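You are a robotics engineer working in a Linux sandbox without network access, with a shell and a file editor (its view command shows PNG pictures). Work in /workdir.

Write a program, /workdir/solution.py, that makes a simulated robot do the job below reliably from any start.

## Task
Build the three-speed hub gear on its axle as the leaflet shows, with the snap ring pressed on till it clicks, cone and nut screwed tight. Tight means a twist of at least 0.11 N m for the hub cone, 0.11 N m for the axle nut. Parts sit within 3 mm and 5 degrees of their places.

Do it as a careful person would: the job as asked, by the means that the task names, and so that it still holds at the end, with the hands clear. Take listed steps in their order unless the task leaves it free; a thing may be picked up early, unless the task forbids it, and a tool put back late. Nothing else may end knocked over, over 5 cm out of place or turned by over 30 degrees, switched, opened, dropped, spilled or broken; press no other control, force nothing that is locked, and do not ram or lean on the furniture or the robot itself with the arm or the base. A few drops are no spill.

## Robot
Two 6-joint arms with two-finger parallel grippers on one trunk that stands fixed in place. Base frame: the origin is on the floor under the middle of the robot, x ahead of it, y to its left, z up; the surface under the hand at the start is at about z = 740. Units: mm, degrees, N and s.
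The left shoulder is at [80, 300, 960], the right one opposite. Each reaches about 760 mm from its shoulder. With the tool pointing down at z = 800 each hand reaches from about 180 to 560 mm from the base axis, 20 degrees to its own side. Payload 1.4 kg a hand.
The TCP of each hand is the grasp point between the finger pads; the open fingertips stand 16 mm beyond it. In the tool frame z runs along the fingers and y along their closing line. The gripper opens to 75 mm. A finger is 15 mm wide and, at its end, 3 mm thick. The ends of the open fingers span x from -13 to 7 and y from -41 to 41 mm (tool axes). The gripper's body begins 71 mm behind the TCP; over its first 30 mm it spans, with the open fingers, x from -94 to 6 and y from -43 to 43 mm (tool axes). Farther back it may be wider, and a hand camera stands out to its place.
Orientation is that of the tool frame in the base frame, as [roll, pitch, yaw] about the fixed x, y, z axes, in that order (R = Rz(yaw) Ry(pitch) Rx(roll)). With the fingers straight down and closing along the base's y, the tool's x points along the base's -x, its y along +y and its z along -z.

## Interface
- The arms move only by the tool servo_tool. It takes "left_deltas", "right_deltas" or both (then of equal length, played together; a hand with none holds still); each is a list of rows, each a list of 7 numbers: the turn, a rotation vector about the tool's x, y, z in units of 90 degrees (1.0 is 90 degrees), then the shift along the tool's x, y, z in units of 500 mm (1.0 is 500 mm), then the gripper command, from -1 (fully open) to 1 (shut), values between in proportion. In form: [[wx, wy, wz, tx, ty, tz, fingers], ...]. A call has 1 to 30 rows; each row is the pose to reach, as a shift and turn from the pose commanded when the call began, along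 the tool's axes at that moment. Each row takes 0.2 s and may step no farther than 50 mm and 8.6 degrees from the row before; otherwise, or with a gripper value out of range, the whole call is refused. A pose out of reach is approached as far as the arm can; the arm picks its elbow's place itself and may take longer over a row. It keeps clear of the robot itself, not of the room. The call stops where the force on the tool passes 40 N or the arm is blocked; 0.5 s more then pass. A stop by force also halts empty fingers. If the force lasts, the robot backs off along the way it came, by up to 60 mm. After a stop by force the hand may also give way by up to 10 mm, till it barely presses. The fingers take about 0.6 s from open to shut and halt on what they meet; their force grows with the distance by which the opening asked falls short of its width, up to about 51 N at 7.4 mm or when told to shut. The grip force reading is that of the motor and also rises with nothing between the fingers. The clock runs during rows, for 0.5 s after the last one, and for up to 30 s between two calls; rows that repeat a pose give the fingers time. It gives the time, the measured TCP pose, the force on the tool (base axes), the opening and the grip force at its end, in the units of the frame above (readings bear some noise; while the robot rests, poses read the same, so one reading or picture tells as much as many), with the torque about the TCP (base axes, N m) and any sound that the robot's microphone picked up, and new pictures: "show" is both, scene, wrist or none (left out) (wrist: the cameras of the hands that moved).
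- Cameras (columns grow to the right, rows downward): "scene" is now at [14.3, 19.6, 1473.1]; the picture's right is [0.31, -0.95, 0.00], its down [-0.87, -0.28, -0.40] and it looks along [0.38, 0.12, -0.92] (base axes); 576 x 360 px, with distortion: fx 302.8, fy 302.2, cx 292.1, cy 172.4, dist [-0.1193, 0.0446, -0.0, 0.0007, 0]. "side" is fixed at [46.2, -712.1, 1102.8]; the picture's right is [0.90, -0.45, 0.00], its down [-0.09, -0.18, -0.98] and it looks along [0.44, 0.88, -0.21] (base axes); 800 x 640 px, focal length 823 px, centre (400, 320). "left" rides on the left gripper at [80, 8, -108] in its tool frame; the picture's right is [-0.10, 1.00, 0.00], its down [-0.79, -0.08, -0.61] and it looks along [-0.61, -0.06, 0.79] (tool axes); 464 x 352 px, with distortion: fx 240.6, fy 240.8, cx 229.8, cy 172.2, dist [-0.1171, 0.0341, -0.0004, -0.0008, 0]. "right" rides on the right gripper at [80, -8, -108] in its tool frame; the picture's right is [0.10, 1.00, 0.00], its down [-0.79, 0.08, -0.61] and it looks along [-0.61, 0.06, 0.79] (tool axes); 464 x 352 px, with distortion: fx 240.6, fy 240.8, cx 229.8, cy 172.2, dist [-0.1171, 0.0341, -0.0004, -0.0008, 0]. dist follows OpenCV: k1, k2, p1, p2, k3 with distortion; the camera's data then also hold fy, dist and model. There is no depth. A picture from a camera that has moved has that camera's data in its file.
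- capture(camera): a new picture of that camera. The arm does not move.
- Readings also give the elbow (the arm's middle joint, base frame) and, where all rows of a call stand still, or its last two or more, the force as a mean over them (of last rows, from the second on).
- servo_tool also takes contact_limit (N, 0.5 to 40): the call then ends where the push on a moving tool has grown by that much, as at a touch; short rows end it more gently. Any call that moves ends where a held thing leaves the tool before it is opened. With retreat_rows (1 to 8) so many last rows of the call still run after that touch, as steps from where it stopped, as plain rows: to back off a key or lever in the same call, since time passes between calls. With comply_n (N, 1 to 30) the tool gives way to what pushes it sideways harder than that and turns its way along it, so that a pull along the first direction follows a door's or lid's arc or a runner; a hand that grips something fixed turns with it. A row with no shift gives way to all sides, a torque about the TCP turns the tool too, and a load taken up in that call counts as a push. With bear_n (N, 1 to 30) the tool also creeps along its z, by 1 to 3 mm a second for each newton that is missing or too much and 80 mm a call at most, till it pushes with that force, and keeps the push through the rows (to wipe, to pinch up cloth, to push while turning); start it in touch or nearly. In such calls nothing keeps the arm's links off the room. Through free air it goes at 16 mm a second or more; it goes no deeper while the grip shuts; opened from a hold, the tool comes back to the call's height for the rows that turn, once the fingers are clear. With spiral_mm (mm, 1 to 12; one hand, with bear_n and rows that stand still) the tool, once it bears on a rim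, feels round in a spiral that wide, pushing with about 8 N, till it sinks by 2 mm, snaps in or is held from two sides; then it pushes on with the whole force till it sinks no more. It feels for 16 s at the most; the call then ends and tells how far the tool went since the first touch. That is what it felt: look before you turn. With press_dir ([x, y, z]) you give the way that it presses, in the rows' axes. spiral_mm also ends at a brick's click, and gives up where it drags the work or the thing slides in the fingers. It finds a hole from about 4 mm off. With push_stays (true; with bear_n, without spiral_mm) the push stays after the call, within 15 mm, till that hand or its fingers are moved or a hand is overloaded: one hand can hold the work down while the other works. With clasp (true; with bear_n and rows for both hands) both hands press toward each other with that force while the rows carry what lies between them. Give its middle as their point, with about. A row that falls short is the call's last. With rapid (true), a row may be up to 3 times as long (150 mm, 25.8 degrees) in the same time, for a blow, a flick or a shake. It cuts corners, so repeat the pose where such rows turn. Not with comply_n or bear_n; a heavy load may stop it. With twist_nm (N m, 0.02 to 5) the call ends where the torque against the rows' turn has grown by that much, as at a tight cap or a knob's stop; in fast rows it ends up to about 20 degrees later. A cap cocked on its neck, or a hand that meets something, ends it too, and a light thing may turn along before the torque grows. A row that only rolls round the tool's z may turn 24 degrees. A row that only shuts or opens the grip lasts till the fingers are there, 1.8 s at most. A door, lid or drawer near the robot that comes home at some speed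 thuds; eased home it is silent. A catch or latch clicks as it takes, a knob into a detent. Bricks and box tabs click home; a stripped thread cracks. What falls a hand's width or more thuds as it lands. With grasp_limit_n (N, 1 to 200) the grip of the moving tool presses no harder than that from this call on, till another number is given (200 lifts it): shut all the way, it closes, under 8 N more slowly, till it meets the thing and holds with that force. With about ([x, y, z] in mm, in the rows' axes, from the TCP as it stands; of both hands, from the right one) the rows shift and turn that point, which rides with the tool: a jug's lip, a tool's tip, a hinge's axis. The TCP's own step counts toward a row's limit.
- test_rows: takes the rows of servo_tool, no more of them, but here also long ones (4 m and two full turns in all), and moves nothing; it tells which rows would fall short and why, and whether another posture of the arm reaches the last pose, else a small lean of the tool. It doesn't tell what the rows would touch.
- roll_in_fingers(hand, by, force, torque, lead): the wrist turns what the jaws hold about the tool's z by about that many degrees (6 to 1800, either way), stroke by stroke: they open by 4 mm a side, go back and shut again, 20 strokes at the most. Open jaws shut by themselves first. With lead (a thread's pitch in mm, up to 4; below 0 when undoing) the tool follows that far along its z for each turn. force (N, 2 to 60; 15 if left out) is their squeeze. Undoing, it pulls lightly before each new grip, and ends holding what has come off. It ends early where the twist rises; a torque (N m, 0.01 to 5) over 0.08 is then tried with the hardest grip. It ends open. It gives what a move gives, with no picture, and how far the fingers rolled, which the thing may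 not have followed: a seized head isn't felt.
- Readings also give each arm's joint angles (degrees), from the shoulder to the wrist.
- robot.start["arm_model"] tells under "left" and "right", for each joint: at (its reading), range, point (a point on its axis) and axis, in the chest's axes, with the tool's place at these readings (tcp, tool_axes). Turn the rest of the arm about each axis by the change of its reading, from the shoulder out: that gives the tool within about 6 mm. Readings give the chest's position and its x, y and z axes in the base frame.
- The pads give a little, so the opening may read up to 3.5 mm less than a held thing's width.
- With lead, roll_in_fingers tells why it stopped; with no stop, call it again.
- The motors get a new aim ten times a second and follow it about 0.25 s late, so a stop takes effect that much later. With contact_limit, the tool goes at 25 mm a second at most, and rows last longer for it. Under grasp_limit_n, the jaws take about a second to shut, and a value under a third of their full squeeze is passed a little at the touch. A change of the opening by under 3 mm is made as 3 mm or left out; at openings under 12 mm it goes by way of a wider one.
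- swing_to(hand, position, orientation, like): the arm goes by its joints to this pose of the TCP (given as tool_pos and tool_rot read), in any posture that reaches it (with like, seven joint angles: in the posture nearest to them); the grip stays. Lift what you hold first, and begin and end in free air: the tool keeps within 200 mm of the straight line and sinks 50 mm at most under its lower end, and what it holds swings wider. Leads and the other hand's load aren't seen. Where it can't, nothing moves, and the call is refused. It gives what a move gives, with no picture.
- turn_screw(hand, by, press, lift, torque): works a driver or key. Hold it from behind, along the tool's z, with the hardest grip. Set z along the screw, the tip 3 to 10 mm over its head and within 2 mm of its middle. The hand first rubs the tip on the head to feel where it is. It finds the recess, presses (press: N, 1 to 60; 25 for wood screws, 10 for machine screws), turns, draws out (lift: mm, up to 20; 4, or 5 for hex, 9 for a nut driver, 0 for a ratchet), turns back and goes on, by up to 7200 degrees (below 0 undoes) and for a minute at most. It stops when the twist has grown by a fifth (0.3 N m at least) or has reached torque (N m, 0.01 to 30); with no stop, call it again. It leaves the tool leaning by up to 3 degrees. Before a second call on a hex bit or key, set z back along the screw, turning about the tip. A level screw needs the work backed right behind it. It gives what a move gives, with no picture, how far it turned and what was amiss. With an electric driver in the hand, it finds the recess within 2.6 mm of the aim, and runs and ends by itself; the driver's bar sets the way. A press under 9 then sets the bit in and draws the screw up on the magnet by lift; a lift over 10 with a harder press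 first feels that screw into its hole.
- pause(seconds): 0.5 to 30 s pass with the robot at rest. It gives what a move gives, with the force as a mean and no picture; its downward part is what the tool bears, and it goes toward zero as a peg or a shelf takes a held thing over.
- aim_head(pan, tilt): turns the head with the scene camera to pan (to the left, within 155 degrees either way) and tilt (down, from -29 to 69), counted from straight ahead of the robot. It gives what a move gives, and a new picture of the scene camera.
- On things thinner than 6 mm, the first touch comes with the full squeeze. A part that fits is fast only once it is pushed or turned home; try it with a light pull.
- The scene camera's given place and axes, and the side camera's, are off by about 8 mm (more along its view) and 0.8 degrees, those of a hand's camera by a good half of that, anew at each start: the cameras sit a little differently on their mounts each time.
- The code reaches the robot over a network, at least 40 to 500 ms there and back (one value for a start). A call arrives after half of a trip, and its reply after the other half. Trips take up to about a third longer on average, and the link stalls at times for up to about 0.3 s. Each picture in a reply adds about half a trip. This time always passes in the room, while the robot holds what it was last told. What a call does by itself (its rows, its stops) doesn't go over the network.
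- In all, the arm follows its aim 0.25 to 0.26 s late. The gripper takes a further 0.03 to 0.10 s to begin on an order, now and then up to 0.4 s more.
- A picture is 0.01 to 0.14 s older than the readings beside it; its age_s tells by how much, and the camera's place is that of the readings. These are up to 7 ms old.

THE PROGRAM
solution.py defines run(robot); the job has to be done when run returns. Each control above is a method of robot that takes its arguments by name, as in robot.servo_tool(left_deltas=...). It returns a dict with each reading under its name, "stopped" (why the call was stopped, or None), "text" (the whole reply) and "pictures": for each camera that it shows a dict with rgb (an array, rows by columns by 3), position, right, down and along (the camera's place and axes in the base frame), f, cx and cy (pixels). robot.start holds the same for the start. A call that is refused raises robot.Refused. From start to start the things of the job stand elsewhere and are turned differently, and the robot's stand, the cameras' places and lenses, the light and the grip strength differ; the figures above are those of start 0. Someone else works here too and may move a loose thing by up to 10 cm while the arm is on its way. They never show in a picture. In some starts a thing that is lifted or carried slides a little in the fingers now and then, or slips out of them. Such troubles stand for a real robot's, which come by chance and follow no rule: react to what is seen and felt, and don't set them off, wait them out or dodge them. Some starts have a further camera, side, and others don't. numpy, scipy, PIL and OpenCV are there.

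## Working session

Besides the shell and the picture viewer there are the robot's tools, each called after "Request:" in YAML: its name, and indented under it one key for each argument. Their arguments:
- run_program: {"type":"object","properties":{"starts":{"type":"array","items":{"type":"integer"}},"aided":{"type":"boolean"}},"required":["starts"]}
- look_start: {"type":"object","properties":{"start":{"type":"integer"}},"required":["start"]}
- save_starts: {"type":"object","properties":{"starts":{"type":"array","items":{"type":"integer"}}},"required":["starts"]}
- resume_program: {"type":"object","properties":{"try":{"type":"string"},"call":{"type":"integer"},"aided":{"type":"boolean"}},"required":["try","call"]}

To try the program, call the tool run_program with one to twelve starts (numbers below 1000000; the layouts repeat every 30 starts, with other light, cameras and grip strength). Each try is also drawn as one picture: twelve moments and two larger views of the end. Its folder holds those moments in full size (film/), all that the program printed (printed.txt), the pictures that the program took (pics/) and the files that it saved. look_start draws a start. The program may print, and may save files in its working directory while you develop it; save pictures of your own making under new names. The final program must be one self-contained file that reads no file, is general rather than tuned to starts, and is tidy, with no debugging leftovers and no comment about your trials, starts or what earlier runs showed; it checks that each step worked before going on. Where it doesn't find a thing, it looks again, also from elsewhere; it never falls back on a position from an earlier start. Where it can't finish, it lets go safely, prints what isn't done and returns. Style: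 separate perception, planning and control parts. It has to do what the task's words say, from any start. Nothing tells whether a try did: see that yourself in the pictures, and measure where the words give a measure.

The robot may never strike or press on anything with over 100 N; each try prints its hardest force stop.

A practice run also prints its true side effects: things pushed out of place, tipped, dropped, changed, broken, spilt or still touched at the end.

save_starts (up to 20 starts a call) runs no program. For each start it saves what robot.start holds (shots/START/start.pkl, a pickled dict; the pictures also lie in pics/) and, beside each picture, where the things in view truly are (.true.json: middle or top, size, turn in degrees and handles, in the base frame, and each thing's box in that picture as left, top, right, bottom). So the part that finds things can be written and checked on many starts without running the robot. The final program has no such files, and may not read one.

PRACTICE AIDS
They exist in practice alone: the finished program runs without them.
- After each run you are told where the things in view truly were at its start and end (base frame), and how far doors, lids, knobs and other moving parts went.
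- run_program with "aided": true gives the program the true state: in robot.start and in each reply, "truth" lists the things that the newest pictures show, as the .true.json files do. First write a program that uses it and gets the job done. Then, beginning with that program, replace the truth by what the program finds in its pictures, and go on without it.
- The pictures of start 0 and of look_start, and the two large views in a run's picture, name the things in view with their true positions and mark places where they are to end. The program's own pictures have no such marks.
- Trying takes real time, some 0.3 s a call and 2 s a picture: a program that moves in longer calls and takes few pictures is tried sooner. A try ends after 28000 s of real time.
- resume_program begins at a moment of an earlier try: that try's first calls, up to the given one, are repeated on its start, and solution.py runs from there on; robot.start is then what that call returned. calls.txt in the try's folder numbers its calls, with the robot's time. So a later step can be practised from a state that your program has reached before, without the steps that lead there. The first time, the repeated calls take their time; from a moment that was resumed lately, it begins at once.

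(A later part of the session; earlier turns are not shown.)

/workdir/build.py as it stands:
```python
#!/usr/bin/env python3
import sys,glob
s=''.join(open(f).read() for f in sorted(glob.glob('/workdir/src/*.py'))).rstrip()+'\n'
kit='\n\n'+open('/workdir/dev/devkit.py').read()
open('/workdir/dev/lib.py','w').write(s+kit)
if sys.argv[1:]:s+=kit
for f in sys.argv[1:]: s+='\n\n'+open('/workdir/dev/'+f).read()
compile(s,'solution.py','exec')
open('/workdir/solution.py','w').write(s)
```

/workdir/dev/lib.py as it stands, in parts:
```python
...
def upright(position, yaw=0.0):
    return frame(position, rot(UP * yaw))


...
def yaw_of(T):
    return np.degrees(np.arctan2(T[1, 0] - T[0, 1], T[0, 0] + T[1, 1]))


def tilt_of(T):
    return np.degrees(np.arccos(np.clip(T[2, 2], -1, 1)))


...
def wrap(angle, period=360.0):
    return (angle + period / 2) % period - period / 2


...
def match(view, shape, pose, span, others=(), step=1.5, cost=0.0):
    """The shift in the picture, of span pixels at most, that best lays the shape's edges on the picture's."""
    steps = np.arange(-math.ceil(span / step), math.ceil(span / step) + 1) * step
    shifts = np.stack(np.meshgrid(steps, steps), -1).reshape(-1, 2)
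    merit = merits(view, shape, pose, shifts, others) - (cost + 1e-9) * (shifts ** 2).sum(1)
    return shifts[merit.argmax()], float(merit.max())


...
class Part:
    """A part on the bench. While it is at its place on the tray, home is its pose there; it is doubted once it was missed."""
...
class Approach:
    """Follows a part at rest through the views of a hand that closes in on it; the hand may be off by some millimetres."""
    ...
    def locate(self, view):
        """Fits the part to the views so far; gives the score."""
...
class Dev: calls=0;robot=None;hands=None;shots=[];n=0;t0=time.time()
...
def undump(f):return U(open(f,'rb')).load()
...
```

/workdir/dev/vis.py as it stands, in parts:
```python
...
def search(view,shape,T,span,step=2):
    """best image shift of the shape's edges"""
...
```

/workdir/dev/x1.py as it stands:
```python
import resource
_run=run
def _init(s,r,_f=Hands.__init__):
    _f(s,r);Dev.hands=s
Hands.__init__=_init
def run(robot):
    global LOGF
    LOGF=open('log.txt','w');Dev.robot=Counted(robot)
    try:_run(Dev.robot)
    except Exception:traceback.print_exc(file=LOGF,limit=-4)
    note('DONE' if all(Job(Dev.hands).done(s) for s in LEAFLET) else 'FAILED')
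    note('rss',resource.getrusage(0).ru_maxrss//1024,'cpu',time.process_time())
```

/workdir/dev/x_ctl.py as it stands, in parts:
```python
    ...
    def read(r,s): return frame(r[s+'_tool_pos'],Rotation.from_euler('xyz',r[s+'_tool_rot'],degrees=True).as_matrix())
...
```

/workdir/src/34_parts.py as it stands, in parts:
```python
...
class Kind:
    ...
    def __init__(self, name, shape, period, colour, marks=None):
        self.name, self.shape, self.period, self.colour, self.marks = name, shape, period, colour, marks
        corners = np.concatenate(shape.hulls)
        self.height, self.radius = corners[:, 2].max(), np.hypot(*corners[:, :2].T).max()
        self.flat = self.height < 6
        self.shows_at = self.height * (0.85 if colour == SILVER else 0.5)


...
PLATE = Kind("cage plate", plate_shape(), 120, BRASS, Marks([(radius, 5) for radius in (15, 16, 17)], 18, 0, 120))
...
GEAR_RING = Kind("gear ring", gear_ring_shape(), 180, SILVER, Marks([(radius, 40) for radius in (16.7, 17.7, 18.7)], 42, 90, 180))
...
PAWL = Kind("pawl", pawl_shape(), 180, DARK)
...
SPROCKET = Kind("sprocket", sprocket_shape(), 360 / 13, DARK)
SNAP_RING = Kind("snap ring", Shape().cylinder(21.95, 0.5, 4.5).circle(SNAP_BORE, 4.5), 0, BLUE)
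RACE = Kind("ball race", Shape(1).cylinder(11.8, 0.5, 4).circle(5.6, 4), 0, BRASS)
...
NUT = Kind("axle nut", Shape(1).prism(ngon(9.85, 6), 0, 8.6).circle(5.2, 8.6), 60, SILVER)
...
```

```bash
cd /workdir; tail -n 22 runs/059_start60/log.txt | cut -c1-200; for d in runs/059*; do grep Error $d/log.txt; done
```

```text
   c150 stock sliding clutch 0.4 [448.4 337.1 749.5] False 67.5
   c150 stock sprocket driver 0.4 [612.8   9.1 753. ] False 0.0
   c150 stock pawl 0.3 [487.6   6.8 742.5] True 157.5
   c150 stock pawl 0.2 [248.3 -52.6 747. ] False 45.0
checkpoint survey call 150 t 229
   c150 way planet cage right 47.0 5.8 0.8
Traceback (most recent call last):
  File "solution.py", line 2326, in take
    if not self.close_in(part, way):
           ~~~~~~~~~~~~~^^^^^^^^^^^
  File "solution.py", line 2302, in close_in
    if approach.locate(arm.look()) < 0.4:
       ~~~~~~~~~~~~~~~^^^^^^^^^^^^
  File "solution.py", line 1638, in locate
    part, (starts, doubt, others), tilt, fits = self.part, self.guesses(), 8 if self.may_lean else 0.4, []
                                                           ~~~~~~~~~~~~^^
  File "solution.py", line 1612, in guesses
    part, kind, others = self.part, self.part.kind, self.bench.bodies([self.part])[self.may_lean:]
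                                                    ~~~~~~~~~~~~~~~~~~~~~~~~~~~~~~^^^^^^^^^^^^^^^^
TypeError: slice indices must be integers or None or have an __index__ method
   c160 FAILED
   c160 rss 530 cpu 56.5
TypeError: slice indices must be integers or None or have an __index__ method
TypeError: slice indices must be integers or None or have an __index__ method
TypeError: slice indices must be integers or None or have an __index__ method
TypeError: slice indices must be integers or None or have an __index__ method
TypeError: slice indices must be integers or None or have an __index__ method
TypeError: slice indices must be integers or None or have an __index__ method
TypeError: slice indices must be integers or None or have an __index__ method
TypeError: slice indices must be integers or None or have an __index__ method
```

```bash
cd /workdir; sed -i 's/self.flat = self.height < 6/self.flat = bool(self.height < 6)/' src/34_parts.py; ./build.py x1.py; cd dev; cat > /tmp/a.py <<'E'
from dv import *
import re,lib
lib.note=lambda *a:0
for r in 39,51,53,49:
    d=f'../runs/057_start{r}/';L=open(d+'log.txt').read().splitlines()
    calls,h=undump(d+'cp_survey.pkl');b=h.bench;Dev.hands=h
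    for name,k in ('cage plate',PLATE),('sprocket',SPROCKET),('snap ring',SNAP_RING),('ball race',RACE),('gear ring',GEAR_RING),('pawl',PAWL),('axle nut',NUT):
        ns=[int(re.match(r'\[(\d+)',l)[1]) for l in L if re.search(f'\\] locate {name} \\d',l)]
        if len(ns)<2:continue
        tag,kind,pose,views,bodies=undump(d+f'n{ns[1]:03d}.pkl')
        if len(views)<3:continue
        start=upright(pose[:3,3]+(4,-5,-6*k.flat),yaw_of(pose)+(40 if k is not PAWL else 10));p=Part(k,start)
        b.on_tray=[];b.loose=[p];t=time.time()
        A=Approach(b,p,views[0]);s=[A.locate(v) for v in views[1:3]]
        print(r,name,A.may_lean,np.round(s,2),(p.pose-pose)[:3,3].round(1),round(tilt_of(p.pose),1),round(wrap(yaw_of(p.pose)-yaw_of(pose),120 if k.flat else k.period),1),round(time.time()-t,1))
E
OMP_NUM_THREADS=1 PYTHONPATH=.:$PYTHONPATH timeout 500 python /tmp/a.py
```

```text
39 cage plate True [0.77 0.92] [ 0.1 -0.  -0.1] 0.4 -0.0 0.6
39 sprocket True [0.87 0.86] [ 0.  0. -0.] 0.1 55.4 2.0
39 snap ring True [0.89 0.87] [ 0.1  0.  -0. ] 0.2 40.0 0.5
39 ball race True [0.74 0.76] [ 0.1 -0.1 -0. ] 0.8 40.1 0.6
39 gear ring False [0.61 0.68] [ 0.  0. -0.] 0.0 -1.0 0.1
39 pawl False [0.56 0.67] [-0.1 -0.   0. ] 0.3 0.0 0.2
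39 axle nut False [0.6  0.55] [-3.1  2.3  0.9] 0.2 1.3 0.1
51 cage plate True [0.7  0.82] [ 0.4 -0.  -0.2] 0.7 0.1 0.5
51 sprocket True [0.79 0.79] [-0.   0.1  0. ] 0.3 9.3 1.7
51 snap ring True [0.66 0.65] [ 0.6 -0.  -1.8] 3.0 40.0 0.5
51 ball race True [0.52 0.57] [-0.6  0.6  0.6] 2.1 39.9 0.6
51 gear ring False [0.52 0.58] [-0. -0.  0.] 0.6 -0.8 0.1
51 pawl False [0.65 0.73] [-0.4 -0.6  0.4] 0.1 2.9 0.2
51 axle nut False [0.68 0.7 ] [-0. -0.  0.] 0.4 -0.0 0.1
53 cage plate True [0.72 0.84] [ 0.2  0.2 -0.1] 0.2 -0.0 0.6
53 sprocket True [0.85 0.83] [-0. -0.  0.] 0.2 -9.2 2.1
53 snap ring True [0.67 0.68] [ 0.4  0.1 -1.8] 3.9 40.0 0.5
53 ball race True [0.63 0.64] [-0.4 -0.1  0.3] 1.1 40.0 0.6
53 gear ring False [0.6  0.69] [-0. -0.  0.] 0.3 -0.1 0.1
53 pawl False [0.8  0.81] [ 0.2 -0.1 -0.1] 0.2 -0.1 0.2
53 axle nut False [0.74 0.73] [-1.5  1.3  1.1] 0.5 -0.4 0.1
49 cage plate True [0.72 0.85] [ 0.5  0.4 -0.3] 0.5 -0.1 0.5
49 sprocket True [0.8  0.79] [ 0.  0. -0.] 0.5 55.4 2.1
49 snap ring True [0.8  0.81] [ 0.2 -0.  -0.1] 0.4 40.1 0.5
49 ball race True [0.47 0.47] [ 4.6 -2.  -4.7] 4.0 39.9 0.6
49 gear ring False [0.51 0.58] [-0. -0.  0.] 0.4 0.8 0.1
49 pawl False [0.66 0.69] [ 0.1  0.2 -0.2] 0.2 -0.1 0.1
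```

```bash
cd /workdir; ls; wc -l src/*; cat dev/x1.py; cat dev/devkit.py
```

```text
build.py
dev
pics
runs
shots
show0.py
show1.py
solution.py
src
start0
    14 src/00_head.py
   122 src/10_geometry.py
    83 src/20_kinematics.py
   125 src/30_shapes.py
    52 src/32_models.py
   109 src/34_parts.py
    49 src/36_leaflet.py
   290 src/40_vision.py
    46 src/42_colour.py
   129 src/45_calibration.py
   132 src/47_finding.py
   308 src/48_survey.py
   189 src/49_gauging.py
   380 src/50_planning.py
   179 src/60_arm.py
   502 src/70_handling.py
    99 src/80_job.py
  2808 total
import resource
_run=run
def _init(s,r,_f=Hands.__init__):
    _f(s,r);Dev.hands=s
Hands.__init__=_init
def run(robot):
    global LOGF
    LOGF=open('log.txt','w');Dev.robot=Counted(robot)
    try:_run(Dev.robot)
    except Exception:traceback.print_exc(file=LOGF,limit=-4)
    note('DONE' if all(Job(Dev.hands).done(s) for s in LEAFLET) else 'FAILED')
    note('rss',resource.getrusage(0).ru_maxrss//1024,'cpu',time.process_time())
import pickle,sys,os,time,copyreg,traceback
np.set_printoptions(precision=2,suppress=True,linewidth=200)
NAMED={k:v for k,v in globals().items() if isinstance(v,(Kind,Shape))}
NAMED.update({k+'.shape':v.shape for k,v in list(NAMED.items()) if isinstance(v,Kind)})
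NAME_OF={id(v):k for k,v in NAMED.items()}
class Dev: calls=0;robot=None;hands=None;shots=[];n=0;t0=time.time()
class Counted:
    def __init__(s,r):s.r=r;s.start=r.start;s.Refused=r.Refused
    def __getattr__(s,k):
        def f(**kw):
            try:o=getattr(s.r,k)(**kw)
            except s.Refused as e:print('  REFUSED',k,e,file=LOGF);raise
            Dev.calls+=1
            for key in o:
                if key.startswith(('left hand','right hand')) or key=='stopped' and o[key]:print('  SHORT',Dev.calls,key,o[key],file=LOGF)
            for line in o.get('text','').splitlines():
                if line.strip() and not line.startswith(('left_','right_','clock','chest','head pan','left joints','right joints','stops so far','stopped in')) and k!='capture':print('  TEXT',Dev.calls,line[:200],file=LOGF)
            return o
        return f
class P(pickle.Pickler):
    def persistent_id(s,o):
        if isinstance(o,Counted):return 'robot'
        if isinstance(o,type) and globals().get(o.__name__) is o:return 'class '+o.__name__
        return NAME_OF.get(id(o))
    def reducer_override(s,o):
        if isinstance(o,View):return(object.__new__,(type(o),),{k:v for k,v in o.__dict__.items() if k not in('image','slopes','contrast','clear')})
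        if isinstance(o,Shape):return(object.__new__,(type(o),),{k:v for k,v in o.__dict__.items() if k not in('cloud','hulls')})
        return NotImplemented
class U(pickle.Unpickler):
    def persistent_load(s,k):return Dev.robot if k=='robot' else globals()[k[6:]] if k.startswith('class ') else NAMED[k]
def dump(o,f):
    with open(f,'wb') as h:P(h,4).dump(o)
def undump(f):return U(open(f,'rb')).load()
def checkpoint(name,extra=None):
    Dev.hands.extra=extra;Dev.hands.n=Dev.n
    dump((Dev.calls,Dev.hands),f'cp_{name}.pkl');print('checkpoint',name,'call',Dev.calls,'t',round(time.time()-Dev.t0),file=LOGF,flush=True)
LOGF=sys.stdout
def note(tag,*a):
    if a and isinstance(a[0],Part):
        part,views,score=a[:3];pose=a[3] if len(a)>3 and a[3] is not None else part.pose;b=Dev.hands.bench;Dev.n+=1
        dump((tag,part.kind,pose,views,[x for x in b.bodies([part])]),f'n{Dev.n:03d}.pkl')
        rel=untwist(pose)-np.r_[b.axle,0,0,0]
        print(f'[{Dev.n} c{Dev.calls}]',tag,part.kind.name,round(score,2),rel[:3].round(1),'tilt',(pose[:2,2]*57.3).round(1),'yaw',round(yaw_of(pose),1),*a[4:],file=LOGF,flush=True)
    else:print(f'   c{Dev.calls}',tag,*[round(x,1) if isinstance(x,float) else x.round(1) if isinstance(x,np.ndarray) else x for x in a],file=LOGF,flush=True)
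def _follow(s,path,*a,_f=Arm.follow,**k):
    _f(s,path,*a,**k)
    with open('moves.txt','a') as f:print(Dev.calls,s.sign,int(s.load is not None),len(path),*np.r_[s.aim,s.trim,s.lead,s.posture.joints,s.play].round(3),file=f)
Arm.follow=_follow
def _measure(s,*a,_f=Gauge.measure):
    if Dev.robot:dump((s,a),f'g{Dev.n+1:03d}.pkl')
    return _f(s,*a)
Gauge.measure=_measure
Arm.heard=""
def begin(robot,resume=None):
    global LOGF
    LOGF=open('log.txt','w');Dev.robot=Counted(robot)
    if resume:
        Dev.calls,Dev.hands=undump(resume);Dev.n=getattr(Dev.hands,'n',0)
    else:Dev.hands=Hands(Dev.robot)
    return Dev.hands
def _old(s,d):
    s.__dict__.update(d)
    if len(s.errors)==24:s.errors=np.r_[s.errors,np.zeros(6)]
Body.__setstate__=_old
```

```bash
cd /workdir; cat src/80_job.py
```

```text
# ---------------------------------------------------------------------------
# Control: the job
# ---------------------------------------------------------------------------

class Job:
    """Works through the leaflet, and gets over setbacks on the way."""

    def __init__(self, hands):
        self.hands = hands
        self.failures = self.shifts = 0

    @property
    def holder(self):
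        return next((arm for arm in self.hands.arms if arm.load is not None), None)

    def done(self, step):
        bench = self.hands.bench
        return bench is not None and sum(part.secured for part in bench.built if part.kind is step.kind) == PARTS_LIST[step.kind]

    def advance(self, step):
        """Does the next thing that the step needs."""
        hands, newest = self.hands, self.hands.bench.built[-1]
        if self.holder and self.holder.load.kind is not step.kind:
            hands.put_aside(self.holder)
        elif self.holder:
            hands.seat(self.holder, step)
        elif newest.kind is step.kind and not newest.secured:
            hands.revisit(newest)
        elif step is LEAFLET[0] and hands.bench.missing and hands.sweeps < 3:
            hands.look_round()
        elif step is LEAFLET[0] and self.shifts < 4 and (part := hands.planner.endangered()):
            self.shifts += 1
            hands.shift(part)
        else:
            hands.fetch(step)

    def recover(self):
        """Frees the hands; sets down a part that keeps failing, and looks for those that are missing."""
        for arm in sorted(self.hands.arms, key=lambda arm: arm.load is None):
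            self.hands.back_out(arm)
        if self.holder:
            if self.failures % 2 == 0:
                self.hands.put_aside(self.holder)
        elif self.hands.bench.missing or self.failures % 3 == 0:
            self.hands.look_round()

    def carry_out(self, step):
        upset, fitted = False, -1
        for _ in range(60):
            if self.done(step):
                return
            if fitted < (secured := sum(part.secured for part in self.hands.bench.built)):
                fitted, self.failures = secured, 0
            try:
                if upset:
                    self.recover()
                    checkpoint(f"recovered{Dev.calls}")
                upset = False
                self.advance(step)
            except Setback as setback:
                note("SETBACK", str(setback))
                checkpoint(f"setback{Dev.calls}")
                upset, self.failures = True, self.failures + 1
                if self.failures > 7:
                    break
        raise Setback(f"the {step.kind.name} could not be fitted")

    def begin(self):
        for _ in range(3):
            try:
                return self.hands.get_acquainted()
            except Setback as setback:
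                note("SETBACK", str(setback))
        raise Setback("the fixture or the tray was not found")

    def clear_away(self):
        """Sets down what a hand still holds, and draws both hands back."""
        for _ in range(4 * (self.hands.bench is not None)):
            with contextlib.suppress(Setback):
                for arm in self.hands.arms:
                    self.hands.back_out(arm)
                if self.holder:
                    self.hands.put_aside(self.holder)
                for arm in self.hands.arms:
                    self.hands.retire(arm)
                return


def run(robot):
    job = Job(Hands(robot))
    try:
        job.begin()
        for step in LEAFLET:
            job.carry_out(step)
    except Setback as setback:
        print(f"Stopped: {setback}.")
    job.clear_away()
    left = [step.kind.name for step in LEAFLET if not job.done(step)]
    print(f"Not fitted: {', '.join(left)}." if left else "The hub gear is built.")
```

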